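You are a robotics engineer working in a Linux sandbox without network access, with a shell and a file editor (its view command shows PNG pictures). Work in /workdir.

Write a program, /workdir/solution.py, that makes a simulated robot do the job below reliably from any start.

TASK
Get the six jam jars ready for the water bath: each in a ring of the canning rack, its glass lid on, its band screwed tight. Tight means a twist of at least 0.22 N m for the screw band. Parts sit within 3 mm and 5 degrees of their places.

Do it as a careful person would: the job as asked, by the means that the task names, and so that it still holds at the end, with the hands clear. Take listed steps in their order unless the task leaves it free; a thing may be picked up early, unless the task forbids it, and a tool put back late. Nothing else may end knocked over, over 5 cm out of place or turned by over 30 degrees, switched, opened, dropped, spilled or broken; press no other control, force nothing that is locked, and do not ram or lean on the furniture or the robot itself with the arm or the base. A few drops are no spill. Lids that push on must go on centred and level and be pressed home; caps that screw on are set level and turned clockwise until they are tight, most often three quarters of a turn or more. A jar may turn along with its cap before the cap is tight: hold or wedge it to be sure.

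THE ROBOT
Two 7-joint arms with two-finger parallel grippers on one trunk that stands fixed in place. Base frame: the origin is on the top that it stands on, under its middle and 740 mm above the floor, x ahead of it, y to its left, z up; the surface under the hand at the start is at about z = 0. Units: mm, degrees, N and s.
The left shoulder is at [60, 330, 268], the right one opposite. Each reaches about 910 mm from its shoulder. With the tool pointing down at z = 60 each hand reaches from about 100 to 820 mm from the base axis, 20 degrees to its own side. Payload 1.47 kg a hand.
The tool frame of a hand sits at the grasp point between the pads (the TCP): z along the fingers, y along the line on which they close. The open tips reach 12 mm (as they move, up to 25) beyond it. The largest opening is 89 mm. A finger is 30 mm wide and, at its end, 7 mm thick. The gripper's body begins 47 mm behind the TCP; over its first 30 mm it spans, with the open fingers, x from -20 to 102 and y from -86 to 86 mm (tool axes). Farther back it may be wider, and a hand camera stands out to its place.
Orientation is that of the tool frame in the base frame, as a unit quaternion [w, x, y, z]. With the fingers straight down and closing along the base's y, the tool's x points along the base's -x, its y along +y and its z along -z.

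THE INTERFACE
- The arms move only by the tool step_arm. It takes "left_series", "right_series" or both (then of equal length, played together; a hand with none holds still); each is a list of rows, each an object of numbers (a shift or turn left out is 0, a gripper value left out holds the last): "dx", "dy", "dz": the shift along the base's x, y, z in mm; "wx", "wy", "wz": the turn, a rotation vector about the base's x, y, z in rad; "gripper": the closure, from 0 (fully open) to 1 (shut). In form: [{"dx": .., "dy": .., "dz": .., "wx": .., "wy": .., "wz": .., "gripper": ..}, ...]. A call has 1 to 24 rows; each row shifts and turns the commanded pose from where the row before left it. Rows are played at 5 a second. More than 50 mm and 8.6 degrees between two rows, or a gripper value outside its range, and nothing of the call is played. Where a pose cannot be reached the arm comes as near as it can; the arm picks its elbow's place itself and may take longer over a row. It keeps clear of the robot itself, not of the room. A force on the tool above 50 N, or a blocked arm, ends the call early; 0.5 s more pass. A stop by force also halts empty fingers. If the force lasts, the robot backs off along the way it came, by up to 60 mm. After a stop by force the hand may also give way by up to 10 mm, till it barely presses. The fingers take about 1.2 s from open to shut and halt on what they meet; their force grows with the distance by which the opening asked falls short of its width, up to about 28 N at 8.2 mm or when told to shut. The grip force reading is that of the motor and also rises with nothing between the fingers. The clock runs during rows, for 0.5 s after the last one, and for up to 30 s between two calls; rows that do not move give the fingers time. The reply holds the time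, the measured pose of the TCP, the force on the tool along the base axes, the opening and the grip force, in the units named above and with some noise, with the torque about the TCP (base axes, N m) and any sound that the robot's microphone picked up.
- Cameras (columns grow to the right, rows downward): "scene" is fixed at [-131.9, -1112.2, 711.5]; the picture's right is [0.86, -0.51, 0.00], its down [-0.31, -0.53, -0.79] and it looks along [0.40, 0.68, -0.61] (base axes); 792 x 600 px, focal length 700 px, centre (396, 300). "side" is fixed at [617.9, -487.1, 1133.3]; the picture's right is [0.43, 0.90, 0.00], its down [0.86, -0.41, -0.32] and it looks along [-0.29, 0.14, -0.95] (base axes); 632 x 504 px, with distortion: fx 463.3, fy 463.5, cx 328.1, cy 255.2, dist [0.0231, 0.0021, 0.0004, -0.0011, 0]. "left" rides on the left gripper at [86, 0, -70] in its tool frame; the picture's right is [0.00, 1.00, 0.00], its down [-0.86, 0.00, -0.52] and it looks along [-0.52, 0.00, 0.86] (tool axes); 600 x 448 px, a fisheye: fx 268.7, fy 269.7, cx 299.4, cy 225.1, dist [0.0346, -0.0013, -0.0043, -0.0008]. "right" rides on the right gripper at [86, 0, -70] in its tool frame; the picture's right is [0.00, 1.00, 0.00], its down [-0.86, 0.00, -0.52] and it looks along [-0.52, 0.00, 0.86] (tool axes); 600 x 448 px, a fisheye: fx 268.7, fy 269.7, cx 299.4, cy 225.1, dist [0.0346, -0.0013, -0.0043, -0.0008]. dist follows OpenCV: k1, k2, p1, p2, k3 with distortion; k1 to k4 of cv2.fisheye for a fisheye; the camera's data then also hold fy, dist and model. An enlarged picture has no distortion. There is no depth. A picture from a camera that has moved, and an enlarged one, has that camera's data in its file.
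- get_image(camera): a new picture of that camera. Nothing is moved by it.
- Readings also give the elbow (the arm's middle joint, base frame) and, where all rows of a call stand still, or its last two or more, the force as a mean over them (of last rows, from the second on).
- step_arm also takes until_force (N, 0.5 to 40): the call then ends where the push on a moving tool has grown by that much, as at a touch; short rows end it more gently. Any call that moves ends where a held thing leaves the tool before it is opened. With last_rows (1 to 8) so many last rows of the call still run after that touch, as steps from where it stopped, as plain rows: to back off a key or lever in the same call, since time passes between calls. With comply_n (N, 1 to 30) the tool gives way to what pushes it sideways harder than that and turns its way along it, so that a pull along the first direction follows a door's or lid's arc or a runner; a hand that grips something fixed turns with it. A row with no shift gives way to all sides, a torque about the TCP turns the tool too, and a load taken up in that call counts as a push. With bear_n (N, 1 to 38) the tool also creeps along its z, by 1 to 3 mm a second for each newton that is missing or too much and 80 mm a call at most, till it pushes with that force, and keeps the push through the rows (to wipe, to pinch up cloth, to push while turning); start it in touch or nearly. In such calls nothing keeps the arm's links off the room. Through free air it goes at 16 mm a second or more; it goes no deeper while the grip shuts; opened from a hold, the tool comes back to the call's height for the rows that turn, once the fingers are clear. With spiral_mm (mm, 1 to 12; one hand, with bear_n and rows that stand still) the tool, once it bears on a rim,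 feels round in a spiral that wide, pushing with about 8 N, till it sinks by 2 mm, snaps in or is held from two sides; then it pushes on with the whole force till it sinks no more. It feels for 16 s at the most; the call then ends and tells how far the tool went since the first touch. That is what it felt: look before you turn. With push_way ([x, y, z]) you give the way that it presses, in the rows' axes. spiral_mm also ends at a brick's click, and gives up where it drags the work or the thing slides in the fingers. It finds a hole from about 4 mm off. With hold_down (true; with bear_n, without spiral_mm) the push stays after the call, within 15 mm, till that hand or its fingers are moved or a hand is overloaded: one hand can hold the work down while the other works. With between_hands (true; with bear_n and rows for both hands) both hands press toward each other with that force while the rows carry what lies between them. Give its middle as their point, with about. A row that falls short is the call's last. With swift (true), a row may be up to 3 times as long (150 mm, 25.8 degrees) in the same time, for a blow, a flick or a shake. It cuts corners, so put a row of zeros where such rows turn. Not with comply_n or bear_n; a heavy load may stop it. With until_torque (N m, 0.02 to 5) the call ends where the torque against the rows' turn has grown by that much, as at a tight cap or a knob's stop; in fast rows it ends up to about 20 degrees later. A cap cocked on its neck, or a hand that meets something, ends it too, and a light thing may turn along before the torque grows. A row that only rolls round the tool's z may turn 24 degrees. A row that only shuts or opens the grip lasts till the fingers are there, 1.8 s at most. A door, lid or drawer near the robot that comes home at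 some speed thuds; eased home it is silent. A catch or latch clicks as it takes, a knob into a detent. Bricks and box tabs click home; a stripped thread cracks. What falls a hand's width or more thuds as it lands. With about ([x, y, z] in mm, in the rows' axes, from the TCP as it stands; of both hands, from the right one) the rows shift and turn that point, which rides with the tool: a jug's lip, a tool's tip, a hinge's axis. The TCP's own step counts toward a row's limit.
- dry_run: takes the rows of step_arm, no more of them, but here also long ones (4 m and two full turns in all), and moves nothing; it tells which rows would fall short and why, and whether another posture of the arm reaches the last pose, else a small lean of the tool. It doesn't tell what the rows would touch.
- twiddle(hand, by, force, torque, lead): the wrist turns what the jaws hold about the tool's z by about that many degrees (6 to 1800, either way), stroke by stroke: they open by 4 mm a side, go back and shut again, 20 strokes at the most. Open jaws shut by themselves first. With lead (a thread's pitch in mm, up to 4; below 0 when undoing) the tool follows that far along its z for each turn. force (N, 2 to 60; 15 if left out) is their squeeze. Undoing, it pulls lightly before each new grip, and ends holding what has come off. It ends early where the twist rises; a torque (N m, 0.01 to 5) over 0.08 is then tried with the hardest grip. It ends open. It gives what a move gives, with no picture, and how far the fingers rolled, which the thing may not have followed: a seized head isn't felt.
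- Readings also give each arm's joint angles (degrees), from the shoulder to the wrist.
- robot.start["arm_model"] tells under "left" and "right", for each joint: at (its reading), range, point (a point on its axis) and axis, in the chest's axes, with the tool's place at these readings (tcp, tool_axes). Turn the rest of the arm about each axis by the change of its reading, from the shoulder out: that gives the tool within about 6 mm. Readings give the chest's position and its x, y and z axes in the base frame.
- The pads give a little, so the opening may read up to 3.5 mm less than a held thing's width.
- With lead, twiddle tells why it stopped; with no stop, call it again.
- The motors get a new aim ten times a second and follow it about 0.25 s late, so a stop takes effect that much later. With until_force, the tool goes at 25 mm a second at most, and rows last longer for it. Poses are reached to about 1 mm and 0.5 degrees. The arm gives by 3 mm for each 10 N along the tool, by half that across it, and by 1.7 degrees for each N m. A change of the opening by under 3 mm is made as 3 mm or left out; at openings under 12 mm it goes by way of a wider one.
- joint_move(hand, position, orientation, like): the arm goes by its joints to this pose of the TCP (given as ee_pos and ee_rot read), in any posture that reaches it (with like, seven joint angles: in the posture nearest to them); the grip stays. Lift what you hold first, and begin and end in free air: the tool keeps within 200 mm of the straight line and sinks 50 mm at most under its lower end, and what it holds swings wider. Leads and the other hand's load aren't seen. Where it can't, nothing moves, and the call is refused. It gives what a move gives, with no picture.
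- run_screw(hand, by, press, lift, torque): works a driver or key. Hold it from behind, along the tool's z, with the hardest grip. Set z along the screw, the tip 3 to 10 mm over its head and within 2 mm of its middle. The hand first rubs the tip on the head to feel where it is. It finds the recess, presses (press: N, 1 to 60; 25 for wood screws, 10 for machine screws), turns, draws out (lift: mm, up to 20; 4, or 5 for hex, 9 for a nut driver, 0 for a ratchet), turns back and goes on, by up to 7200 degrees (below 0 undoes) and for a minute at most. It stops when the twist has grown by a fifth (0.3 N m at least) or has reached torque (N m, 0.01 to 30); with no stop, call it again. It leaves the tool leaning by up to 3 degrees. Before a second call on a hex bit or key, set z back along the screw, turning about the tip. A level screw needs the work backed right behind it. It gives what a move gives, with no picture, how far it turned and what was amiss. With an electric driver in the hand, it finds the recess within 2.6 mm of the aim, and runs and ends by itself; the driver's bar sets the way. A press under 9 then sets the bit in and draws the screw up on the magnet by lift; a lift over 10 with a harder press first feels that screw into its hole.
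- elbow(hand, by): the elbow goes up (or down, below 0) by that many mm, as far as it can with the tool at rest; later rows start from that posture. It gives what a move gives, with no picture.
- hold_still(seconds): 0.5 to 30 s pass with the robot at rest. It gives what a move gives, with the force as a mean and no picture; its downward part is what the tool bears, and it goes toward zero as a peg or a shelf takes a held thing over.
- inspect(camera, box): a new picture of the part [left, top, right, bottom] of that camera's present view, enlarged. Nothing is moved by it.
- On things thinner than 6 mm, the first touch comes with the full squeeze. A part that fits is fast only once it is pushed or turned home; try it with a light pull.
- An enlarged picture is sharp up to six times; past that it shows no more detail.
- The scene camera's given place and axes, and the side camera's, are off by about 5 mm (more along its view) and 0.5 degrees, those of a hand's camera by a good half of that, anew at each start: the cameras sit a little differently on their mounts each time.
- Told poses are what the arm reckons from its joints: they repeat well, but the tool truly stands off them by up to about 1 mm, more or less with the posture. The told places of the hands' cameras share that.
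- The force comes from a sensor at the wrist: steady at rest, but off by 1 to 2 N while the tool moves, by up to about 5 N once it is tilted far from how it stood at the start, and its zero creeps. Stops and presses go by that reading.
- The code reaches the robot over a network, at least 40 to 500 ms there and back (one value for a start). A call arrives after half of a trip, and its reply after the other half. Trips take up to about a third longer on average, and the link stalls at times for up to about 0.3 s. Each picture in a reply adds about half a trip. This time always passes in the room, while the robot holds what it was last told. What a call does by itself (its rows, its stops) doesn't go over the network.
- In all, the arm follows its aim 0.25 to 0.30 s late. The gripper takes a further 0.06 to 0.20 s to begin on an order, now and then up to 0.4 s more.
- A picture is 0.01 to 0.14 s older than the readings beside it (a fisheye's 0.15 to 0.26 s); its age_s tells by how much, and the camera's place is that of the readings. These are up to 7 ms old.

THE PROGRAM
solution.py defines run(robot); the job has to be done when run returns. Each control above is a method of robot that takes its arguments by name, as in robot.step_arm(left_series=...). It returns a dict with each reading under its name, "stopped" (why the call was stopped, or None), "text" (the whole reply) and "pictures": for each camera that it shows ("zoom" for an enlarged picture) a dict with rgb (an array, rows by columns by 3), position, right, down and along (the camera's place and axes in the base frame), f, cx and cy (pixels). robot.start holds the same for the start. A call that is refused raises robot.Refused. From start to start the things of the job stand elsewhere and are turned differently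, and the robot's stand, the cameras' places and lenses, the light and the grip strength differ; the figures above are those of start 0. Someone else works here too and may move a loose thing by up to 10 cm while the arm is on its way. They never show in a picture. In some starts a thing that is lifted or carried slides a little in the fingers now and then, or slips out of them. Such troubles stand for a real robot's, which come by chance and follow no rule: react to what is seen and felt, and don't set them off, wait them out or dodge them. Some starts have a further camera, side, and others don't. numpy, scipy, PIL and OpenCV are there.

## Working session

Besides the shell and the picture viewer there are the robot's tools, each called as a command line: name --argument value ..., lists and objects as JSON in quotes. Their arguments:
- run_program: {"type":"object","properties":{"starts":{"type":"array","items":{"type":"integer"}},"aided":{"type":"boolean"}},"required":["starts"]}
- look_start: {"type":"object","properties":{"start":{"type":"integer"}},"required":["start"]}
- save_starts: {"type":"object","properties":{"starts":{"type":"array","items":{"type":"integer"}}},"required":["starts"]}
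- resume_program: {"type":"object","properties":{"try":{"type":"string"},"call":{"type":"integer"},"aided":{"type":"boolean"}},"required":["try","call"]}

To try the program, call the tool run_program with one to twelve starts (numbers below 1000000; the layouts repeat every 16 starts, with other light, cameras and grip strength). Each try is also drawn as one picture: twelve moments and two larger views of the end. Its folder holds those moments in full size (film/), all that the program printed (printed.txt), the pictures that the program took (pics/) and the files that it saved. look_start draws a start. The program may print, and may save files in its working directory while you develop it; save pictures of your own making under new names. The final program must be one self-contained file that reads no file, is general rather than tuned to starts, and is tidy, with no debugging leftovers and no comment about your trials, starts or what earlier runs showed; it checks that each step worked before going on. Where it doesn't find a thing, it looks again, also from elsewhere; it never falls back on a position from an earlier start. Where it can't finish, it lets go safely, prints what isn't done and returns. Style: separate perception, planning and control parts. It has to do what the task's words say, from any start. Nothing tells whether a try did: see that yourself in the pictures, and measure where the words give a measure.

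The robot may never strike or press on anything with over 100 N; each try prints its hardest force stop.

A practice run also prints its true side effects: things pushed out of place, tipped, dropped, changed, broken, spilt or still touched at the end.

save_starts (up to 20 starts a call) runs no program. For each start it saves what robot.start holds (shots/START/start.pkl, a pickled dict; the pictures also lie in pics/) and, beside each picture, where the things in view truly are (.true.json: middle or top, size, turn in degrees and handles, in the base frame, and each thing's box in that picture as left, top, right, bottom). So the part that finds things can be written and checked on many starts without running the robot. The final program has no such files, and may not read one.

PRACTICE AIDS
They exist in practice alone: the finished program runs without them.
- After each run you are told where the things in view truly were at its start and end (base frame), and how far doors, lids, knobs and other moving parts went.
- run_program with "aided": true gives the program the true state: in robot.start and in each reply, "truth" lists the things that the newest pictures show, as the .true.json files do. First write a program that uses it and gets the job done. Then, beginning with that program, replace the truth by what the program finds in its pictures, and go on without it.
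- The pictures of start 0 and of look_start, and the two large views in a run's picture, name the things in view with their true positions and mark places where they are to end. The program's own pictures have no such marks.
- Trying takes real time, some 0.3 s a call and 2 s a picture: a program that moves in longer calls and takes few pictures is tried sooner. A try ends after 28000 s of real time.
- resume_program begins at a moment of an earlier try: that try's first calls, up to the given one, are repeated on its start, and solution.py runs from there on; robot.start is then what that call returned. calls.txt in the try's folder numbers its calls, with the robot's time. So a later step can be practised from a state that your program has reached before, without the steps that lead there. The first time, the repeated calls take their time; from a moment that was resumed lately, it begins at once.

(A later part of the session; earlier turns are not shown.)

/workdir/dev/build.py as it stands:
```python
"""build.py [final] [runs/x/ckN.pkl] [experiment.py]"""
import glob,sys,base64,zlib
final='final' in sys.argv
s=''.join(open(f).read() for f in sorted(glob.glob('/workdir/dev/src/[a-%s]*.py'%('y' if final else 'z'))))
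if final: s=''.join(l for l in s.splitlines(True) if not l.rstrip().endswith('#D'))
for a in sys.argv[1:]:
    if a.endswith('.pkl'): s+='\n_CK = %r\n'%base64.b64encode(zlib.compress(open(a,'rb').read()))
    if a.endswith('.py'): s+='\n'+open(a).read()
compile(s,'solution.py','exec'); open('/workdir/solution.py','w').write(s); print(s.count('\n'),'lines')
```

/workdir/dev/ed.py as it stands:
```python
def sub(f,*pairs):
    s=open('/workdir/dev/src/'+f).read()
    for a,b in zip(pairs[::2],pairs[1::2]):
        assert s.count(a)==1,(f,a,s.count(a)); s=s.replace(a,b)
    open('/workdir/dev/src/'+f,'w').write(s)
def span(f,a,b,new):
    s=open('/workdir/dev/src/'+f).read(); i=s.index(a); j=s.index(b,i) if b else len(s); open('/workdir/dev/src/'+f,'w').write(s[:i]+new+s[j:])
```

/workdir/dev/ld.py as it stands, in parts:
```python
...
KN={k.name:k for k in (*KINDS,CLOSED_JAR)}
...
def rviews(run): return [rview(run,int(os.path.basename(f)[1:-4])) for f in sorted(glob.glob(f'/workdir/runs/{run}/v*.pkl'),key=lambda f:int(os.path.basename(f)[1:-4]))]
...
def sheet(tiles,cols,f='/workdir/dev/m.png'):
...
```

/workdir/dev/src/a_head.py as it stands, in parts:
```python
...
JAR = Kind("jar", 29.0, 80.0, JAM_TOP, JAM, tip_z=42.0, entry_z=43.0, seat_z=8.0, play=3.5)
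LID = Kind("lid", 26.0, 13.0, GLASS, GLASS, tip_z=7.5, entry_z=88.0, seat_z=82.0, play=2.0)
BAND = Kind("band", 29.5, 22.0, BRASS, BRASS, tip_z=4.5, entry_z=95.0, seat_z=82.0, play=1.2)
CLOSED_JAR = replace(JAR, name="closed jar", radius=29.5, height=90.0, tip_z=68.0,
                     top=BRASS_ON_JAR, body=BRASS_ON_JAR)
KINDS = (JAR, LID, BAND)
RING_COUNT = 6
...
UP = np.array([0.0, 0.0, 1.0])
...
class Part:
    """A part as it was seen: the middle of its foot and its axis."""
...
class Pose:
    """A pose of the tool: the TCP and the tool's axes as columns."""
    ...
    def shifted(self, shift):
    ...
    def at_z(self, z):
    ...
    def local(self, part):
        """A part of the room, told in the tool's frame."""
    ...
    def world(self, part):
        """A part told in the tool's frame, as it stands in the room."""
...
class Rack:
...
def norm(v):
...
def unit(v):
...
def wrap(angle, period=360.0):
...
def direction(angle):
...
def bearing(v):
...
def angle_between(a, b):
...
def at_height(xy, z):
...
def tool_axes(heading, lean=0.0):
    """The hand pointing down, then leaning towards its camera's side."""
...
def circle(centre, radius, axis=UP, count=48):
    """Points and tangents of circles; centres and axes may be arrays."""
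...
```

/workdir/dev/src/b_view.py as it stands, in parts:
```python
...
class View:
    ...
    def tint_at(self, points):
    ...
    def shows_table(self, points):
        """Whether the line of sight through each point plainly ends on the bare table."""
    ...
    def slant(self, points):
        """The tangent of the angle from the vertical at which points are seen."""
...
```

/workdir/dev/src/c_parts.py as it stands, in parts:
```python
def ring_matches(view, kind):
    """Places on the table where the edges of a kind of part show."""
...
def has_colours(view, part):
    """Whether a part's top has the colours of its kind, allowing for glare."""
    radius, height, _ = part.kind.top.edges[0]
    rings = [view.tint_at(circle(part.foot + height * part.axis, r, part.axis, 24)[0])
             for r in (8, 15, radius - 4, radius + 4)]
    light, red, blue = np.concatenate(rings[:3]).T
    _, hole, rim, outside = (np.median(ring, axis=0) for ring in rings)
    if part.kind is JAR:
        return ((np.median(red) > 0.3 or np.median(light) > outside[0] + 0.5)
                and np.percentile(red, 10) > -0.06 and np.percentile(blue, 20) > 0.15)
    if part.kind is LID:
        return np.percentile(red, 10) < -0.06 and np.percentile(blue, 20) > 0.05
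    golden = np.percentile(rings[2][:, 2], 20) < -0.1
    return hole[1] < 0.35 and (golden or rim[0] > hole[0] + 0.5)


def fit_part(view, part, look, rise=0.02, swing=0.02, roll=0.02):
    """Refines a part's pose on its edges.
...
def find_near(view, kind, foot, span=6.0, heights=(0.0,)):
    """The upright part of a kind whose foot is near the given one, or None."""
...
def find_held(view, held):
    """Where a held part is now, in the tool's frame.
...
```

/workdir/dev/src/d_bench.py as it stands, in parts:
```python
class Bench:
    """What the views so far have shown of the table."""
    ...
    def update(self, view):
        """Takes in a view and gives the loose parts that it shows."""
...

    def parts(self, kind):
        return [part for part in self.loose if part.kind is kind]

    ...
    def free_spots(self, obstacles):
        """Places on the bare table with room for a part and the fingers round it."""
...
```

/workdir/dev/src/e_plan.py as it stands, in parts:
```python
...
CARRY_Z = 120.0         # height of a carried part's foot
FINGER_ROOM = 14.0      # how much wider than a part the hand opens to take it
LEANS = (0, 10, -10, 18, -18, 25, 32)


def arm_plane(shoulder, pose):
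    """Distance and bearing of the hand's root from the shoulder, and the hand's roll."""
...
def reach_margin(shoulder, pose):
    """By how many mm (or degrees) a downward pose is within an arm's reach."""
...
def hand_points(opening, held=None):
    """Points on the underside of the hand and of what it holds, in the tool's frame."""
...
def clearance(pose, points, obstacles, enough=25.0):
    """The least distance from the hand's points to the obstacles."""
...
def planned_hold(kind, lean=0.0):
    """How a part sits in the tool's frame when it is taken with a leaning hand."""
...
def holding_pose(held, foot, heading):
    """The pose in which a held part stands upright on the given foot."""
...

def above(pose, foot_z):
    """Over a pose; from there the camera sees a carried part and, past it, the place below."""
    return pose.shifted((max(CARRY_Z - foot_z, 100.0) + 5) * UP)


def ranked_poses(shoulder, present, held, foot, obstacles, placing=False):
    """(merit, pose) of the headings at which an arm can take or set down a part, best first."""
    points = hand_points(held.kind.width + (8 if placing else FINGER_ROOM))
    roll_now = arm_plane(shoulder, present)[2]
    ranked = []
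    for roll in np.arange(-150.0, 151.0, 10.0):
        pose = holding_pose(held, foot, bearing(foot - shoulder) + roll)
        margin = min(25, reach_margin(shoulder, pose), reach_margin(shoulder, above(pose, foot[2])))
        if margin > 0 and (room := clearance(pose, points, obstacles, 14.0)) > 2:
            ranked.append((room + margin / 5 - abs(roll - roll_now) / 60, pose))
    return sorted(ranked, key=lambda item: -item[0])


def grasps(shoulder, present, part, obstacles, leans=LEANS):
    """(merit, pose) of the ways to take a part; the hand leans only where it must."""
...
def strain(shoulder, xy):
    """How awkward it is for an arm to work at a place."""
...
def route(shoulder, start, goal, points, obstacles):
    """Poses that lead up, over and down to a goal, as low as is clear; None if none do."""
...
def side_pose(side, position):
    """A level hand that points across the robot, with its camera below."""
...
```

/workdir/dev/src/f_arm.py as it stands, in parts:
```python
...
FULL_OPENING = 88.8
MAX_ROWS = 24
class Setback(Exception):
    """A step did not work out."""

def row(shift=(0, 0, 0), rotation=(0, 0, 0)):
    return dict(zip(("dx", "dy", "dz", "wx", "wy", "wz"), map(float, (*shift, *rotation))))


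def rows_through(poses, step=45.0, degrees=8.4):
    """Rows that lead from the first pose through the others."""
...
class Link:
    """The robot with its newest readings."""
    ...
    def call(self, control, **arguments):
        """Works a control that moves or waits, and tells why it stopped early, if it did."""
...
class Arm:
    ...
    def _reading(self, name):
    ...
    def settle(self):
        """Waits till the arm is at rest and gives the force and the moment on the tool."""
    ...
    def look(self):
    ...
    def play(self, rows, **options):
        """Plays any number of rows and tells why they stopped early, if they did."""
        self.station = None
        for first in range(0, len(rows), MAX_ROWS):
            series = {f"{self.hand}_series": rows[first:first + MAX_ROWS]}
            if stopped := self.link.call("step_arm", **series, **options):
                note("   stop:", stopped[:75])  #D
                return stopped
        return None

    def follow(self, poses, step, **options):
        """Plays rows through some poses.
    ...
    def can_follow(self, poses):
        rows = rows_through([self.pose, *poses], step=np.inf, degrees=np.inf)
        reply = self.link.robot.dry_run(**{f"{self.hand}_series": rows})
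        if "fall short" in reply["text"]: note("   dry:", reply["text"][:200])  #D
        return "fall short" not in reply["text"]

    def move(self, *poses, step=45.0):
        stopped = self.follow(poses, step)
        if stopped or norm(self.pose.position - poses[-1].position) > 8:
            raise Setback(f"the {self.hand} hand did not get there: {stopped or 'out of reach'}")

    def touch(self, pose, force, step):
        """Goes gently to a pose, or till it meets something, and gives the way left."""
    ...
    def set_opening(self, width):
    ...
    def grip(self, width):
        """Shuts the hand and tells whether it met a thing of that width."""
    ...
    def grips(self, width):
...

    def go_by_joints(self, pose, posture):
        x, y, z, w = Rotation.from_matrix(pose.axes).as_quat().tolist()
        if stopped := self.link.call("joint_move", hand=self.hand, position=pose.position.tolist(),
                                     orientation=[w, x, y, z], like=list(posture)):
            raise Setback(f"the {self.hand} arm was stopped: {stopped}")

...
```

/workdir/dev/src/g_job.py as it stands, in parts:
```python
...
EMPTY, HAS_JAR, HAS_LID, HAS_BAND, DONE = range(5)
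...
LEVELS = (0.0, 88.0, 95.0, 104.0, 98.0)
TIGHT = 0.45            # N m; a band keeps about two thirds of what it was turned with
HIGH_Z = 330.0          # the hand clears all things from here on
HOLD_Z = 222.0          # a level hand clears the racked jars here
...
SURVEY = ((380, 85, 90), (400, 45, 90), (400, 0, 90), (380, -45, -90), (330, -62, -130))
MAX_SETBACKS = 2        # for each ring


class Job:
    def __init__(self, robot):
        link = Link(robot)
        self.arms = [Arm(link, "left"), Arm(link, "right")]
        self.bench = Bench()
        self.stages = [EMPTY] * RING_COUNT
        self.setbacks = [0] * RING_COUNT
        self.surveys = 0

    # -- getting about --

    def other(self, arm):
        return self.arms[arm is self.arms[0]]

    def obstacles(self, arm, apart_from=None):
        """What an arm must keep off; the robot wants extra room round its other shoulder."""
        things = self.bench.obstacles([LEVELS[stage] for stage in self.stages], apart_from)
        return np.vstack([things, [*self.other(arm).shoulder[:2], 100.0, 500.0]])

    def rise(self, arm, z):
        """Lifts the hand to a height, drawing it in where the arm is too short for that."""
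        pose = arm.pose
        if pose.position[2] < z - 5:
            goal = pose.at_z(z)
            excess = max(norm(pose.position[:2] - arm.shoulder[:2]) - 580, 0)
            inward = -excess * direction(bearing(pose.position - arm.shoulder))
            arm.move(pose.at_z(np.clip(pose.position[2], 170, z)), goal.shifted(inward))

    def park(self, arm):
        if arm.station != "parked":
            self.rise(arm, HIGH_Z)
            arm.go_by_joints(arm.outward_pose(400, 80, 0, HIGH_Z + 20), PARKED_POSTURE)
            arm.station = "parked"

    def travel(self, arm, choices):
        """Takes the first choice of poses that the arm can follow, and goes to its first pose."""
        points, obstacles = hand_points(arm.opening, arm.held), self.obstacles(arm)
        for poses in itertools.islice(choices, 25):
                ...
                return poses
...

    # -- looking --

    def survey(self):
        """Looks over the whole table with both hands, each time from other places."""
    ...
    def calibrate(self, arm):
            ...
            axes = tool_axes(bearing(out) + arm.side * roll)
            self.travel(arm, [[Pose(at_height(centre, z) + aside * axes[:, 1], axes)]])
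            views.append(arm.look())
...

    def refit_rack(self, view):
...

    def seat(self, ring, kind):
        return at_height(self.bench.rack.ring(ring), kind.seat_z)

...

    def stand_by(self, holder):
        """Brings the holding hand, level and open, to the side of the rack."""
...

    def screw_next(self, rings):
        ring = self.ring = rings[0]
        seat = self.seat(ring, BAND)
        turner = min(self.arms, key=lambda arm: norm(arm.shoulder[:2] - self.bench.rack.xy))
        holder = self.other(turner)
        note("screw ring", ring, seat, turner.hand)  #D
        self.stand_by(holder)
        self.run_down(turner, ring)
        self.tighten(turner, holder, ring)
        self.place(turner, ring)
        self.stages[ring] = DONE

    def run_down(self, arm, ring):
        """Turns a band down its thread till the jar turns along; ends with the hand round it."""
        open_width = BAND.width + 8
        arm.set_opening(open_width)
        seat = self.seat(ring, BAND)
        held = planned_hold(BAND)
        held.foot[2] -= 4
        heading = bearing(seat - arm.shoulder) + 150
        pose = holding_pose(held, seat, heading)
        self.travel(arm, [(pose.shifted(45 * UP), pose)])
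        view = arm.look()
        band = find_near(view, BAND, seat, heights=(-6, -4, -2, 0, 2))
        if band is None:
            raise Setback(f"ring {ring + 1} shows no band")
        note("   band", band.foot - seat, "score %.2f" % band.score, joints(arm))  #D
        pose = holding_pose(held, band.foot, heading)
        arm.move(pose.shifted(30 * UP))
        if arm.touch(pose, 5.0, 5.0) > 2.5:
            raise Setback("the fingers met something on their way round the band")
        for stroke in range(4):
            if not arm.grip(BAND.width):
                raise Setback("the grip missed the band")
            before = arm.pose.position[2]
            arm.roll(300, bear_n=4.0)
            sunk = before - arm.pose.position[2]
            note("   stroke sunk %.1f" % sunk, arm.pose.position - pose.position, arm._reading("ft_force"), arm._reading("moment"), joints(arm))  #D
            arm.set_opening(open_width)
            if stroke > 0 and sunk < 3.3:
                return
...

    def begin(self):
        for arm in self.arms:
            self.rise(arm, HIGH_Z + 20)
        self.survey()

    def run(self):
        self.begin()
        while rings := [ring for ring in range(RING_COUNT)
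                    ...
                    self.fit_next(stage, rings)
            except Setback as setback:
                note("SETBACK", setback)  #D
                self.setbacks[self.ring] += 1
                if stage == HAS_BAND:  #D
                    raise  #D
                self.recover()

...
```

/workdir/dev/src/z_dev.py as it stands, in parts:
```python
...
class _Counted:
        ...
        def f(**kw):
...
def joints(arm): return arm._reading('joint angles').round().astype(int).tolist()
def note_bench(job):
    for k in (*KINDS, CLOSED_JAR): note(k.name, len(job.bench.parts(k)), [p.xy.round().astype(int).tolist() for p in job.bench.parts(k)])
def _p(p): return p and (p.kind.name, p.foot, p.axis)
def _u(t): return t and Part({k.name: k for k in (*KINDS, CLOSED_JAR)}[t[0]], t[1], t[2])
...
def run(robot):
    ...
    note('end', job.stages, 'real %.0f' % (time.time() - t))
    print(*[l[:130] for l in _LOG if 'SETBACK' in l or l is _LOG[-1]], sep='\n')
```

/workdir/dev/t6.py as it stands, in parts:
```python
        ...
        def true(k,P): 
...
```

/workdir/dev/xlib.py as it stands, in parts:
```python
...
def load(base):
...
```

```bash
cd /workdir/dev && python3 - <<'E'
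from ed import *
span('e_plan.py','def above(','def ranked_poses','')
sub('e_plan.py',"reach_margin(shoulder, above(pose, foot[2]))","reach_margin(shoulder, pose.shifted(HOVER))",
"LEANS = (0, 10, -10, 18, -18, 25, 32)\n","LEANS = (0, 8, 16, 24, 32)\nHOVER = 125.0 * UP      # from here the camera sees a carried part and, past it, the place below\n")
sub('f_arm.py','''    def go_by_joints(self''','''    def raise_elbow(self):
        """Turning the hand makes the elbow drift sideways; this brings it back on top."""
        sideways = direction(arm_plane(self.shoulder, self.pose)[1] + 90)
        for _ in range(3):
            if abs((self._reading("elbow") - self.shoulder) @ sideways) > 90:
                self.link.call("elbow", hand=self.hand, by=300)

    def go_by_joints(self''',
'''        rows = rows_through([self.pose, *poses], step=np.inf, degrees=np.inf)
''','''        for step in (40, 80, 160, np.inf):
            rows = rows_through([self.pose, *poses], step, degrees=np.inf)
            if len(rows) <= MAX_ROWS:
                break
''',
'''    def move(self, *poses, step=45.0):
        stopped = self.follow(poses, step)
''','''    def move(self, *poses):
        stopped = self.follow(poses, 30.0 if self.held else 45.0)
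''',
'''            raise Setback(f"the {self.hand} hand did not get there: {stopped or 'out of reach'}")
''','''            note([l for l in self.link.readings["text"].split("\\n") if "out of reach" in l], joints(self))  #D
            raise Setback(f"the {self.hand} hand did not get there: {stopped or 'out of reach'}")
''',
'''                note("   stop:", stopped[:75])  #D
''','''                if "changed by" not in stopped: note("   stop:", stopped[:75], self.pose.position, len(rows))  #D
                if self.held and "left the tool" in stopped:
                    raise Setback(f"the {self.held.kind.name} slipped out of the hand")
''',
'''            if stopped := self.link.call("step_arm", **series, **options):
''','''            stopped = self.link.call("step_arm", **series, **options)
            if "out of reach" in self.link.readings["text"] and first + MAX_ROWS < len(rows):
                return "out of reach"
            if stopped:
''')
span('g_job.py','class Job:','    def park(self','''class Job:
    def __init__(self, robot):
        link = Link(robot)
        self.arms = [Arm(link, "left"), Arm(link, "right")]
        self.bench = Bench()
        self.stages = [EMPTY] * RING_COUNT
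        self.setbacks = [0] * RING_COUNT
        self.mishaps = []       # (arm, place) of each thing that an arm could not get at
        self.surveys = 0

    # -- getting about --

    def other(self, arm):
        return self.arms[arm is self.arms[0]]

    def nearest_arm(self, xy):
        return min(self.arms, key=lambda arm: self.effort(arm, xy) + norm(arm.shoulder[:2] - xy) / 1000)

    def effort(self, arm, xy):
        return strain(arm.shoulder, xy) + 8 * sum(who is arm and norm(where - xy) < 35
                                                  for who, where in self.mishaps)

    def obstacles(self, arm, apart_from=None):
        """What an arm must keep off; the robot wants extra room round its other shoulder."""
        things = self.bench.obstacles([LEVELS[stage] for stage in self.stages], apart_from)
        return np.vstack([things, [*self.other(arm).shoulder[:2], 140.0, 600.0]])

    def rise(self, arm, z):
        """Lifts the hand to a height, drawing it in where it cannot go straight up."""
        pose = arm.pose
        if pose.position[2] < z - 5:
            inward = unit(at_height(arm.shoulder + [350, 0, 0] - pose.position, 0))
            free = pose.at_z(np.clip(pose.position[2], 150, z))
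            ways = [(free, pose.at_z(z).shifted(by * inward)) for by in (0, 50, 100, 200)]
            arm.move(*next(filter(arm.can_follow, ways), ways[-1]))

''')
span('g_job.py','    def travel(self','    # -- looking --','''    def travel(self, arm, xy, choices):
        """Goes to the first pose of the first choice of poses that the arm can follow."""
        arm.raise_elbow()
        points, obstacles = hand_points(arm.opening, arm.held), self.obstacles(arm)
        for poses in itertools.islice(choices, 31):
            path = route(arm.shoulder, arm.pose, poses[0], points, obstacles)
            if path and arm.can_follow([*path, *poses[1:]]):
                arm.move(*path)
                return poses[-1]
        self.mishaps.append((arm, xy))
        raise Setback(f"the {arm.hand} hand finds no free way")

    def hover(self, arm, xy, ranked, tried=()):
        """Goes over the best of some ranked poses, if it can at a heading not yet tried."""
        ranked = sorted(ranked, key=lambda item: sum(abs(wrap(item[1].heading - t)) < 70 for t in tried))
        return self.travel(arm, xy, [(pose.shifted(HOVER), pose) for _, pose in ranked])

''')
sub('g_job.py',"self.travel(arm, [[Pose(at_height(centre, z) + aside * axes[:, 1], axes)]])","self.travel(arm, centre, [[Pose(at_height(centre, z) + aside * axes[:, 1], axes)]])")
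span('g_job.py','    def seat(self','    def stand_by','''    def views_of(self, arm, xy):
        """Looks at a place from above, from one side after the other."""
        out = xy - arm.shoulder[:2]
        over = at_height(arm.shoulder[:2] + unit(out) * np.clip(norm(out), 230, 600), 230)
        tried = []
        for _ in range(3):
            rolls = sorted(range(-150, 151, 30), key=lambda r: abs(r - arm_plane(arm.shoulder, arm.pose)[2]))
            poses = [Pose(over, tool_axes(bearing(out) + roll)) for roll in rolls
                     if all(abs(wrap(bearing(out) + roll - t)) > 80 for t in tried)]
            choices = [[pose.shifted(up * UP)] for up in (0, 100) for pose in poses]
            tried.append(self.travel(arm, xy, choices).heading)
            yield arm.look()

    def read_rack(self):
        """Looks into the rack from two sides and takes over how far each ring has got."""
        arm = self.nearest_arm(self.bench.rack.xy)
        self.park(self.other(arm))
        seen = [EMPTY] * RING_COUNT
        for view in itertools.islice(self.views_of(arm, self.bench.rack.xy), 2):
            self.refit_rack(view)
            self.bench.update(view)
            for ring, (stage, kind) in itertools.product(range(RING_COUNT), enumerate(KINDS, HAS_JAR)):
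                if self.seated(view, ring, kind):
                    seen[ring] = max(seen[ring], stage)
        note("read rack", seen, "was", self.stages)  #D
        self.stages = [DONE if (known, stage) == (DONE, HAS_BAND) else stage
                       for known, stage in zip(self.stages, seen)]

    def seat(self, ring, kind):
        return at_height(self.bench.rack.ring(ring), kind.seat_z)

    def seated(self, view, ring, kind):
        """The part of a kind that a view shows in its place in a ring, or None."""
        heights = (-6, -4, -2, 0, 2) if kind is BAND else (0,)
        return find_near(view, kind, self.seat(ring, kind), heights=heights)

    # -- taking and setting down --

    def pick(self, arm, part, leans=LEANS):
        """Takes a loose part, following it if it has been moved."""
        kind, tried = part.kind, []
        self.park(self.other(arm))
        arm.set_opening(kind.width + FINGER_ROOM)
        for _ in range(4):
            ranked = grasps(arm.shoulder, arm.pose, part, self.obstacles(arm, part.xy), leans)
            grasp = self.hover(arm, part.xy, ranked, tried)
            seen = [p for p in self.bench.update(arm.look()) if p.kind is kind and norm(p.xy - part.xy) < 45]
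            if not seen:
                note("   not seen; gone", part not in self.bench.loose)  #D
                tried.append(grasp.heading)
                if part in self.bench.loose and len(tried) < 2:
                    continue
                self.bench.forget(part)
                raise Moved(f"a {kind.name} is no longer where it was seen")
            grasp = grasp.shifted(seen[0].foot - part.foot)
            moved, part = norm(seen[0].xy - part.xy), seen[0]
            room = clearance(grasp, hand_points(arm.opening), self.obstacles(arm, part.xy))
            note("   pick", part.xy, "moved %.1f room %.1f score %.2f" % (moved, room, part.score), "lean %.0f" % angle_between(grasp.axes[:, 2], -UP), joints(arm))  #D
            if moved < 10 and room > 1:
                return self.take(arm, part, grasp)
        raise Setback(f"the {kind.name} does not stay in one place")

    def take(self, arm, part, grasp):
        kind = part.kind
        arm.move(grasp.shifted((kind.height - kind.tip_z + 20) * UP))
        if arm.touch(grasp, 5.0, 5.0) > 2.5:
            raise Setback(f"the fingers met something on their way round the {kind.name}")
        if not arm.grip(kind.width):
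            note("   width", arm.opening)  #D
            arm.set_opening(kind.width + FINGER_ROOM)
            raise Setback(f"the grip missed the {kind.name}")
        arm.held = arm.pose.local(part)
        arm.held.foot[1] = 0.0
        self.bench.forget(part)

    def check_hold(self, arm):
        """Measures how the held part sits in the fingers now, and gives the view."""
        view, kind = arm.look(), arm.held.kind
        if not arm.grips(kind.width):
            raise Setback(f"the {kind.name} is no longer firmly in the hand")
        held = find_held(view, arm.held)
        note("   held", held.foot, "slid", held.foot - arm.held.foot, "turned %.1f" % angle_between(held.axis, arm.held.axis), "score %.2f" % held.score, joints(arm))  #D
        if held.score > 0.3:
            arm.held = held
        return view

    def sight(self, arm, ring, tried):
        """Measures the held part and its place in one picture; gives the pose that seats it."""
        kind = arm.held.kind
        under = {LID: JAR, BAND: LID}.get(kind)
        for wanted in (0.7, 0.6, 0.0, 0.0):
            seat = self.seat(ring, kind)
            ranked = ranked_poses(arm.shoulder, arm.pose, arm.held, seat, self.obstacles(arm, seat[:2]), True)
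            planned = self.hover(arm, seat[:2], ranked, tried)
            tried.append(planned.heading)
            view = self.check_hold(arm)
            self.refit_rack(view)
            seat = self.seat(ring, kind)
            if under:
                base = self.seated(view, ring, under)
                note("   base", base and (base.xy - seat[:2], "%.2f" % base.score))  #D
                if base is None or base.score < wanted:
                    continue
                seat = at_height(base.xy, kind.seat_z)
            pose = holding_pose(arm.held, seat, planned.heading)
            if norm(pose.position - planned.position) < 8:
                return pose
        raise Setback(f"the place for the {kind.name} in ring {ring + 1} is not plainly seen")

    def place(self, arm, ring):
        """Seats the held part in or over a ring and lets go of it."""
        kind, tried = arm.held.kind, []
        for _ in range(2):
            if self.feel_home(arm, self.sight(arm, ring, tried)):
                return self.let_go(arm)
        raise Setback(f"the {kind.name} does not go home in ring {ring + 1}")

    @staticmethod
    def feel_home(arm, pose):
        """Lowers the held part to its seat; where it catches on a rim, tries a little beside."""
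        kind = arm.held.kind
        depth = kind.entry_z - kind.seat_z
        arm.move(pose.shifted((CARRY_Z - kind.seat_z) * UP))
        drift = np.zeros(3)
        for offset in [np.zeros(3), *kind.play * direction(pose.heading + np.array([0, 180, 90, 270]))]:
            aim = pose.shifted(offset - drift)
            if arm.touch(aim.shifted((depth + 3) * UP), 4.0, 5.0) > 3:
                return False
            if arm.touch(aim.shifted((depth - 3) * UP), 3.0, 1.2) < 1.2:
                arm.touch(aim.shifted(-3 * UP), 3.0, 2.5)
            gap = arm.pose.position[2] - pose.position[2]
            note("   touched gap %.1f" % gap, "offset", offset[:2], "off", arm.pose.position[:2] - pose.position[:2])  #D
            if gap < min(depth / 3, 5):
                return True
            drift = 0.7 * at_height(arm.pose.position - aim.position, 0)
            arm.move(aim.shifted((max(gap, depth) + 4) * UP))
        return False

    def set_down(self, arm, near):
        """Stands the held part on a free spot of the table near a place."""
        def choices():
            obstacles = self.obstacles(arm)
            for xy in sorted(self.bench.free_spots(obstacles), key=lambda xy: norm(xy - near)):
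                ranked = ranked_poses(arm.shoulder, arm.pose, arm.held, at_height(xy, 0), obstacles, True)
                yield from ((pose.shifted(HOVER), pose) for _, pose in ranked[:1])

        for _ in range(3):
            pose = self.travel(arm, near, choices())
            foot = pose.world(arm.held).foot
            self.bench.update(self.check_hold(arm))
            pose = holding_pose(arm.held, foot, pose.heading)
            if clearance(pose, hand_points(arm.opening, arm.held), self.obstacles(arm)) > 5:
                break
        arm.move(pose.shifted(40 * UP))
        arm.touch(pose.shifted(-10 * UP), 3.0, 3.0)
        self.let_go(arm)
        self.bench.update(arm.look())

    @staticmethod
    def let_go(arm):
        arm.set_opening(arm.held.kind.width + 8)
        arm.held = None
        arm.move(arm.pose.shifted(0.8 * HOVER))

    def recover(self):
        """Empties and lifts both hands and looks at how things stand."""
        for arm in self.arms:
            if arm.held and arm.grips(arm.held.kind.width):
                self.set_down(arm, arm.pose.position[:2])
            arm.held = None
        for arm in self.arms:
            if not arm.station:
                self.rise(arm, 230.0)
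                arm.set_opening(FULL_OPENING)
                self.bench.update(arm.look())
                note_truth()  #D
        self.read_rack()
        note_bench(self)  #D

    # -- the steps --

    def choose(self, parts, rings):
        """The next (arm, part, ring, leans), from the least awkward pairing of parts and rings.

        With no leans, the arm is to pass the part to the middle of the table for the other.
        """
        ways = {}
        for arm in self.arms:
            leans = {}
            for kind, ring in itertools.product({part.kind for part in parts}, rings):
                seat = self.seat(ring, kind)
                obstacles = self.obstacles(arm, seat[:2])
                leans[kind, ring] = tuple(lean for lean in LEANS if ranked_poses(
                    arm.shoulder, arm.pose, planned_hold(kind, lean), seat, obstacles, True))
            for part in parts:
                obstacles = self.obstacles(arm, part.xy)
                best = {allowed: grasps(arm.shoulder, arm.pose, part, obstacles, allowed or LEANS)[:1]
                        for allowed in {(), *leans.values()}}
                for ring in rings:
                    for allowed in {(), leans[part.kind, ring]}:
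                        onward = self.effort(arm, self.bench.rack.ring(ring)) if allowed else 14
                        for merit, _ in best[allowed]:
                            cost = self.effort(arm, part.xy) + onward - merit / 4
                            ways.setdefault((part, ring), []).append((cost, arm, part, ring, allowed))
        ways = {pair: min(options, key=lambda way: way[0]) for pair, options in ways.items()}
        costs = np.array([ways.get(pair, [99])[0] for pair in itertools.product(parts, rings)])
        pairs = zip(*linear_sum_assignment(costs.reshape(len(parts), len(rings))))
        paired = [ways[parts[i], rings[j]] for i, j in pairs if (parts[i], rings[j]) in ways]
        return min(paired, key=lambda way: way[0] + 2 * (way[1].station == "parked"), default=[0])[1:]

    def fit_next(self, stage, rings):
        kinds = (JAR, CLOSED_JAR) if stage == EMPTY else (KINDS[stage],)
        self.ring = rings[0]
        choice = self.choose([part for part in self.bench.loose if part.kind in kinds], rings)
        if not choice:
            self.survey()
            raise Setback(f"no {kinds[0].name} was within reach")
        arm, part, ring, leans = choice
        self.ring = ring
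        note(part.kind.name, part.xy, arm.hand, "ring", ring, self.bench.rack.ring(ring), leans)  #D
        self.pick(arm, part, leans or LEANS)
        if not leans:
            self.set_down(arm, MIDDLE)
            raise Moved(f"the {part.kind.name} has to go on with the other hand")
        self.place(arm, ring)
        views = itertools.chain([arm.look()], self.views_of(arm, self.bench.rack.ring(ring)))
        if not any(self.seated(view, ring, part.kind) for view in views):
            raise Setback(f"the {part.kind.name} is not to be seen in ring {ring + 1}")
        self.stages[ring] = HAS_BAND if part.kind is CLOSED_JAR else stage + 1

''')
span('g_job.py','    def screw_next','    def begin','''    def screw_next(self, rings):
        """Runs a band down, twists it tight and puts the jar back."""
        def effort(choice):
            arm, ring = choice
            return (self.effort(arm, self.bench.rack.ring(ring))
                    + norm(arm.shoulder[:2] - self.bench.rack.xy) / 500 + 2 * (arm.station == "standing by"))

        turner, ring = min(itertools.product(self.arms, rings), key=effort)
        holder, self.ring = self.other(turner), ring
        note("screw ring", ring, self.bench.rack.ring(ring), turner.hand)  #D
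        self.stand_by(holder)
        self.reach_round_band(turner, ring)
        self.run_down(turner)
        self.tighten(turner, holder)
        self.place(turner, ring)
        self.stages[ring] = DONE

    def reach_round_band(self, arm, ring):
        """Puts the open fingers round a seated band, with the wrist wound back."""
        seat, hold = self.seat(ring, BAND), planned_hold(replace(BAND, tip_z=0.5))
        heading = bearing(seat - arm.shoulder) + 150
        pose = holding_pose(hold, seat, heading)
        self.rise(arm, 200.0)
        arm.set_opening(BAND.width + 8)
        self.hover(arm, seat[:2], [(0, pose)])
        for view in itertools.chain([arm.look()], self.views_of(arm, seat[:2])):
            self.refit_rack(view)
            if band := self.seated(view, ring, BAND):
                break
        else:
            raise Setback(f"ring {ring + 1} shows no band")
        note("   band", band.foot - seat, "score %.2f" % band.score, joints(arm))  #D
        pose = holding_pose(hold, band.foot, heading)
        self.travel(arm, seat[:2], [(pose.shifted(35 * UP), pose.shifted(-6 * UP))])
        if arm.touch(pose, 5.0, 5.0) > 2.5:
            raise Setback("the fingers met something on their way round the band")

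    @staticmethod
    def run_down(arm):
        """Turns a band down its thread till it sinks no more, as the jar then turns along."""
        for stroke in range(5):
            if stroke:
                arm.roll(-300)
            gripped = arm.grip(BAND.width)
            before = arm.pose.position[2]
            stopped = gripped and arm.roll(300, bear_n=4.0)
            arm.set_opening(BAND.width + 8)
            if stopped or not gripped:
                raise Setback("the band does not turn as it should")
            sunk = before - arm.pose.position[2]
            note("   stroke sunk %.1f" % sunk, arm.pose.position, joints(arm))  #D
            if sunk < 1.5 and stroke:
                return

    def tighten(self, turner, holder):
        """Lifts a closed jar to the holding hand and twists its band tight."""
        _, azimuth, roll = arm_plane(turner.shoulder, turner.pose)
        turner.roll(roll - (wrap(90 - azimuth - 50, 180) + 50))
        back, waiting = np.array([0.0, holder.side, 0.0]), holder.pose
        jar = Part(CLOSED_JAR, at_height(turner.pose.position, JAR.seat_z))
        free = turner.pose.shifted((CARRY_Z - JAR.seat_z) * UP)
        for shift in range(0, 321, 40):
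            foot = at_height(jar.xy + shift * unit(MIDDLE + 150 * back[:2] - jar.xy), HOLD_Z - 30)
            raised = turner.pose.shifted(foot - jar.foot)
            hold = side_pose(holder.side, foot + 30 * UP + 6 * back)
            if holder.can_follow([hold.shifted(90 * back), hold.shifted(-10 * back)]) and turner.can_follow([free, raised]):
                break
        else:
            self.mishaps.append((turner, jar.xy))
            raise Setback("the two hands do not meet")
        empty = turner.settle()[0]
        if not turner.grip(BAND.width):
            raise Setback("the grip missed the band")
        turner.held = turner.pose.local(jar)
        turner.move(free, raised)
        force, zero = turner.settle()
        note("   lifted shift", shift, "weight", force - empty)  #D
        if (empty - force)[2] < 1.8:
            turner.held = planned_hold(replace(BAND, tip_z=0.5))
            turner.held.kind = BAND
            raise Setback("the band came off without its jar")
        holder.move(hold.shifted(90 * back), hold.shifted(50 * back))
        holder.look()  #D
        if holder.touch(hold, 5.0, 5.0) > 3 or not holder.grip(JAR.width):
            raise Setback("the holding hand missed the jar")
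        note("   holder", holder.opening, joints(holder), "turner F, M", *turner.settle())  #D
        twist = 0.0
        for _ in range(30):
            if twist < 0.08:
                turner.roll(40, step=2.0, until_torque=0.12)
            else:
                turner.roll(max((TIGHT - twist) / 0.08, 0.8), step=2.0)
            twist = turner.settle()[1][2] - zero[2]
            note("   twist %.2f heading %.1f" % (twist, turner.pose.heading), holder._reading("moment")[2])  #D
            if twist > TIGHT - 0.03:
                break
        turner.roll(-twist / 0.08, step=2.0)
        holder.set_opening(FULL_OPENING)
        holder.move(hold.shifted(90 * back), waiting)
        holder.station = "standing by"

''')
sub('g_job.py','''            except Setback as setback:
''','''            except Moved as setback:
                note("MOVED", setback)  #D
                self.setbacks[self.ring] += 0.5
            except Setback as setback:
''',
'''                if stage == HAS_BAND:  #D
                    raise  #D
''','''                if stage == HAS_BAND and "slipped" not in str(setback):  #D
                    raise  #D
''',"MAX_SETBACKS = 2 ","MIDDLE = np.array([330.0, 0.0])     # both arms reach the table round here\nMAX_SETBACKS = 3 ")
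sub('f_arm.py','''def row(shift''','''class Moved(Setback):
    """A part is elsewhere than planned, and all else is in order."""


def row(shift''')
sub('z_dev.py',"def _p(p):","""def note_truth():
    for t in _R.truth or []:
        if t.get('tilt', 0) > 3 or (t['foot_top_z'][0] > 1 and not any(abs(t['foot_top_z'][0] - z) < 1.5 for z in {'red': (8,), 'gla': (82,), 'scr': (76, 78, 80, 82)}.get(t['name'][:3], ()))): note('ODD', t['name'], t['centre'], 'tilt', t.get('tilt'), t['foot_top_z'])
def _p(p):""","if 'SETBACK' in l or l is","if 'SETBACK' in l or 'ODD' in l or 'MOVED' in l or l is")
E
cd .. && python3 dev/build.py && cat > dev/t10.py <<'E'
from ld import *
import types
# offline dry test of choose on checkpoints
def note(*a): pass
def mkjob(ck,start=0):
    r=types.SimpleNamespace(start=pickle.load(open(f'/workdir/shots/{start}/start.pkl','rb'))); job=Job(r); c=pickle.load(open(ck,'rb')); b=job.bench
    job.stages=c['stages']; b.rack=Rack(*c['rack']); b.loose=[Part(KN[p[0]],*p[1:]) for p in c['loose']]; b.bare=c['bare']; return job
for run in sys.argv[1:]:
    job=mkjob(min(glob.glob(f'/workdir/runs/{run}/ck*.pkl'),key=lambda f:int(f.split('ck')[-1][:-4]))); t=time.time(); print(run,job.bench.rack)
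    for stage in range(3):
        out=[]
        for _ in range(6):
            ch=job.choose(job.bench.parts(KINDS[stage]),[r for r in range(6) if job.stages[r]==stage])
            if not ch: out.append('none'); break
            a,p,r,l=ch; job.bench.forget(p); job.stages[r]+=1; a.station=None; job.other(a).station='parked'
            out.append('%s %d>%d%s'%(a.hand[0],norm(p.xy-a.shoulder[:2]),norm(job.bench.rack.ring(r)-a.shoulder[:2]),'' if l and l[0]==0 else l))
        print('  ',*out,sep=' | ')
    print('%.1f s'%(time.time()-t))
E
cd dev && python3 - <<'E'
from ed import *
sub('d_bench.py','''    def parts(self, kind):''','''    def forget(self, part):
        self.loose = [other for other in self.loose if other is not part]

    def parts(self, kind):''')
E
python3 t10.py 016_start5 016_start3 016_start12 014_start10 013_start0; cd ..; python3 dev/build.py
```

```text
1510 lines
016_start5 Rack(xy=array([373.91,  10.26]), yaw=np.float64(36.348595954974016))
   | r 353>415 | l 397>374 | l 295>388 | l 341>466 | l 192>443 | l 518>523
   | l 310>388 | r 314>415 | r 235>494 | r 211>384 | l 176>374 | l 165>466
   | r 304>384 | r 235>415 | r 434>443 | r 323>519 | r 494>541 | r 131>494
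11.7 s
016_start3 Rack(xy=array([362.09, 102.94]), yaw=np.float64(29.170802459628682))
   | l 291>336 | l 264>353 | l 378>298 | l 357>429 | l 422>416 | l 156>457
   | l 436>336 | l 485>416 | r 293>463 | r 187>457 | l 176>298 | l 179>457
   | l 307>298 | l 540>336 | l 500>416 | r 346>457 | r 488>463 | r 482>539
11.2 s
016_start12 Rack(xy=array([ 325.44, -286.31]), yaw=np.float64(29.11439548807324))
   | r 352>294 | r 404>345 | r 458>266 | r 473>214 | r 553>195(8, 16, 24, 32) | r 589>334
   | r 367>195 | r 256>214 | r 136>345 | r 119>266 | r 309>294 | none
   | r 395>294 | r 344>195 | r 435>345 | r 227>214 | r 316>266 | none
10.7 s
014_start10 Rack(xy=array([415.61,  81.28]), yaw=np.float64(58.511342552022285))
   | l 406>364 | l 241>436 | l 492>369 | l 276>506 | l 490>502 | l 178>445
   | l 322>369 | l 340>502 | l 194>436 | l 155>364 | r 384>521 | r 160>465
   | r 331>465 | r 482>496 | r 483>521 | l 436>364 | l 467>502 | l 274>436
11.4 s
013_start0 Rack(xy=array([ 377.44, -289.46]), yaw=np.float64(27.319781074497772))
   | r 365>396 | r 332>343 | r 426>316 | r 450>246 | r 535>263 | r 71>384
   | r 270>396 | r 427>384 | r 417>343 | r 233>246 | r 500>316 | r 145>263
   | r 309>343 | r 355>263 | r 436>316 | r 554>246 | r 623>384 | r 128>396
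12.1 s
1513 lines
```

```bash
cd /workdir/dev && cat > t9.py <<'E'
import sys; sys.argv=sys.argv[:1]
from t10 import *
job=mkjob(sorted(glob.glob('/workdir/runs/016_start12/ck*.pkl'),key=lambda f:int(f.split('ck')[-1][:-4]))[0])
for p in job.bench.parts(JAR): job.bench.forget(p)
for p in job.bench.parts(LID):
    print(p.xy,[[(round(m,1),round(q.heading),round(angle_between(q.axes[:,2],-UP))) for m,q in grasps(a.shoulder,a.pose,p,job.obstacles(a,p.xy))[:1]] for a in job.arms])
o=job.obstacles(job.arms[1]); print(o[(norm(o[:,:2]-[92,-22])<110)|(norm(o[:,:2]-[88,-657])<90)])
E
python3 t9.py; head -5 ../runs/013_start0/log.txt; python3 -c "
import json;print([(t['name'][:5],t['centre'][:2]) for t in json.load(open('/workdir/shots/0/pics/000_side.true.json')) ])" 2>/dev/null || ls ../shots/0 ../shots/0/pics
```

```text
[  95.65 -198.18] [[], [(np.float64(5.0), 45, 24)]]
[ 92.86 -22.41] [[(np.float64(-4.8), -15, 32)], [(np.float64(-1.2), -16, 32)]]
[ 197.16 -113.53] [[(np.float64(18.9), 157, 0)], [(np.float64(18.7), -72, 0)]]
[210.45   4.62] [[(np.float64(18.9), 165, 0)], [(np.float64(18.7), -64, 0)]]
[ 121.68 -432.84] [[], [(np.float64(3.3), -59, 24)]]
[[ 92.86 -22.41  26.    13.  ]
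 [  0.     0.    46.   120.  ]
 [ 50.     0.    28.   120.  ]]
../shots/0:
pics
start.pkl

../shots/0/pics:
000_left.json
000_left.png
000_left.true.json
000_right.json
000_right.png
000_right.true.json
000_scene.json
000_scene.png
000_scene.true.json
000_side.json
000_side.png
000_side.true.jsonhead: cannot open '../runs/013_start0/log.txt' for reading: No such file or directory
```

```bash
cd /workdir/dev && cat > t9.py <<'E'
from ld import *
tiles=[]
for v in rviews('016_start12')[5:8]:
    f=np.array([88.,-657,0]); m=ring_matches(v,LID); m=m[norm(m-f[:2])<15]
    p=fit_part(v,Part(LID,at_height(m[0],0) if len(m) else f),LID.top); print(v.n,m,p,has_colours(v,p),v.slant(f),[np.median(v.tint_at(circle(p.foot+13*UP,r,UP,24)[0]),0) for r in (8,22,30)])
    tiles.append(v.rgb.astype(np.uint8))
sheet(tiles,3)
E
python3 t9.py
```

```text
24 [[  88.22 -659.67]] Part(kind=Kind(name='lid', radius=26.0, height=13.0, top=Look(hue=(-0.9, 0.6, 0.6), edges=((25.85, 13.0, -1), (25.85, 9.4, 1)), flank=(), dark=False), body=Look(hue=(-0.9, 0.6, 0.6), edges=((25.85, 13.0, -1), (25.85, 9.4, 1)), flank=(), dark=False), tip_z=7.5, entry_z=88.0, seat_z=82.0, play=2.0), foot=array([  89.03, -659.78,   -0.  ]), axis=array([0., 0., 1.]), score=0.9673892061685155) False 0.25136766881180533 [array([0.7 , 0.  , 0.29], dtype=float32), array([ 0.68, -0.02,  0.22], dtype=float32), array([-0.07,  0.02,  0.05], dtype=float32)]
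27 [[  91.42 -655.53]] Part(kind=Kind(name='lid', radius=26.0, height=13.0, top=Look(hue=(-0.9, 0.6, 0.6), edges=((25.85, 13.0, -1), (25.85, 9.4, 1)), flank=(), dark=False), body=Look(hue=(-0.9, 0.6, 0.6), edges=((25.85, 13.0, -1), (25.85, 9.4, 1)), flank=(), dark=False), tip_z=7.5, entry_z=88.0, seat_z=82.0, play=2.0), foot=array([  89.71, -656.57,   -0.  ]), axis=array([-0.,  0.,  1.]), score=0.7717168785812603) True 0.4868075802741647 [array([-0.1 , -0.06,  0.22], dtype=float32), array([-1.11,  0.01,  0.29], dtype=float32), array([-1.81,  0.01,  0.19], dtype=float32)]
30 [] Part(kind=Kind(name='lid', radius=26.0, height=13.0, top=Look(hue=(-0.9, 0.6, 0.6), edges=((25.85, 13.0, -1), (25.85, 9.4, 1)), flank=(), dark=False), body=Look(hue=(-0.9, 0.6, 0.6), edges=((25.85, 13.0, -1), (25.85, 9.4, 1)), flank=(), dark=False), tip_z=7.5, entry_z=88.0, seat_z=82.0, play=2.0), foot=array([  88., -657.,    0.]), axis=array([0., 0., 1.]), score=0.0) False 1.109689372705137 [array([-2.7 , -0.  ,  0.28], dtype=float32), array([-2.7 , -0.  ,  0.28], dtype=float32), array([-2.7 , -0.  ,  0.28], dtype=float32)]
```

View /workdir/dev/m.png

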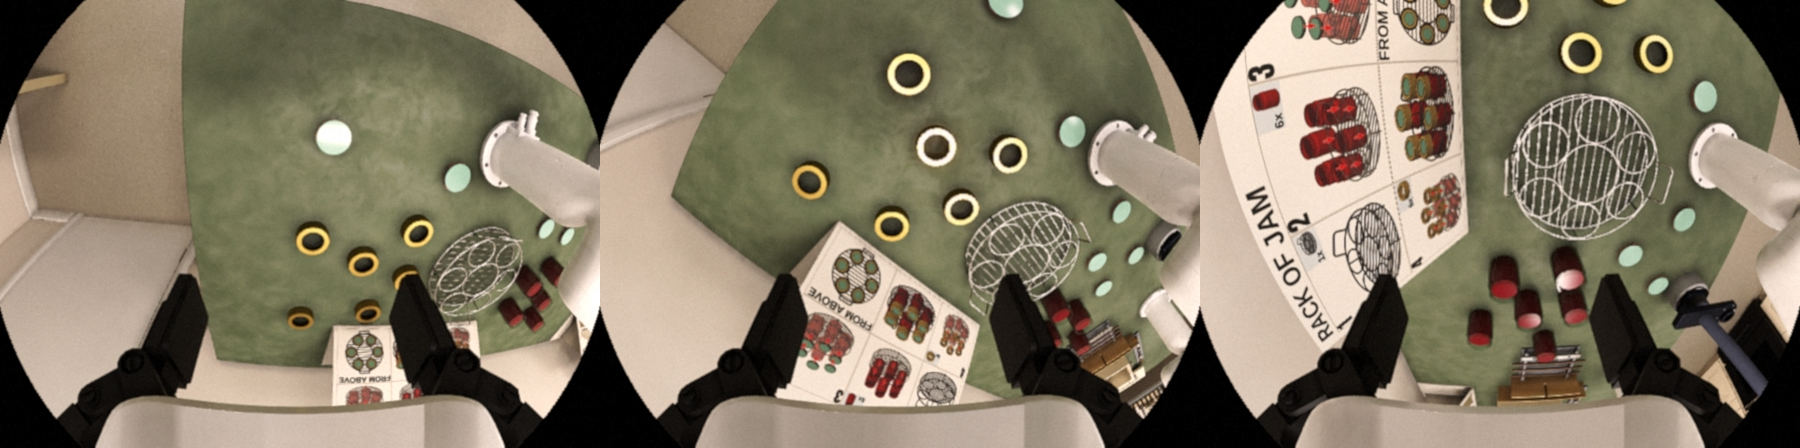

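```bash
cd /workdir/dev && python3 - <<'E'
from ed import *
sub('c_parts.py','''        return np.percentile(red, 10) < -0.06 and np.percentile(blue, 20) > 0.05
''','''        on_table = view.shows_table(circle(part.foot + height * part.axis, radius + 6)[0]).mean() > 0.85
        return np.percentile(red, 10) < (0.03 if on_table else -0.06) and np.percentile(blue, 20) > 0.05
''')
sub('g_job.py','''            self.rise(arm, HIGH_Z + 20)
        self.survey()
''','''            self.rise(arm, HIGH_Z + 20)
        for _ in range(2):
            if any(len(self.bench.parts(kind)) < RING_COUNT for kind in KINDS):
                self.survey()
''')
E
python3 t9.py | cut -c1-3,330-420; cd ..; python3 dev/build.py
```

```text
24 ray([  89.03, -659.78,   -0.  ]), axis=array([0., 0., 1.]), score=0.9673892061685155) True 
27 ray([  89.71, -656.57,   -0.  ]), axis=array([-0.,  0.,  1.]), score=0.7717168785812603) Tr
30 ,    0.]), axis=array([0., 0., 1.]), score=0.0) False 1.109689372705137 [array([-2.7 , -0. 
1516 lines
```

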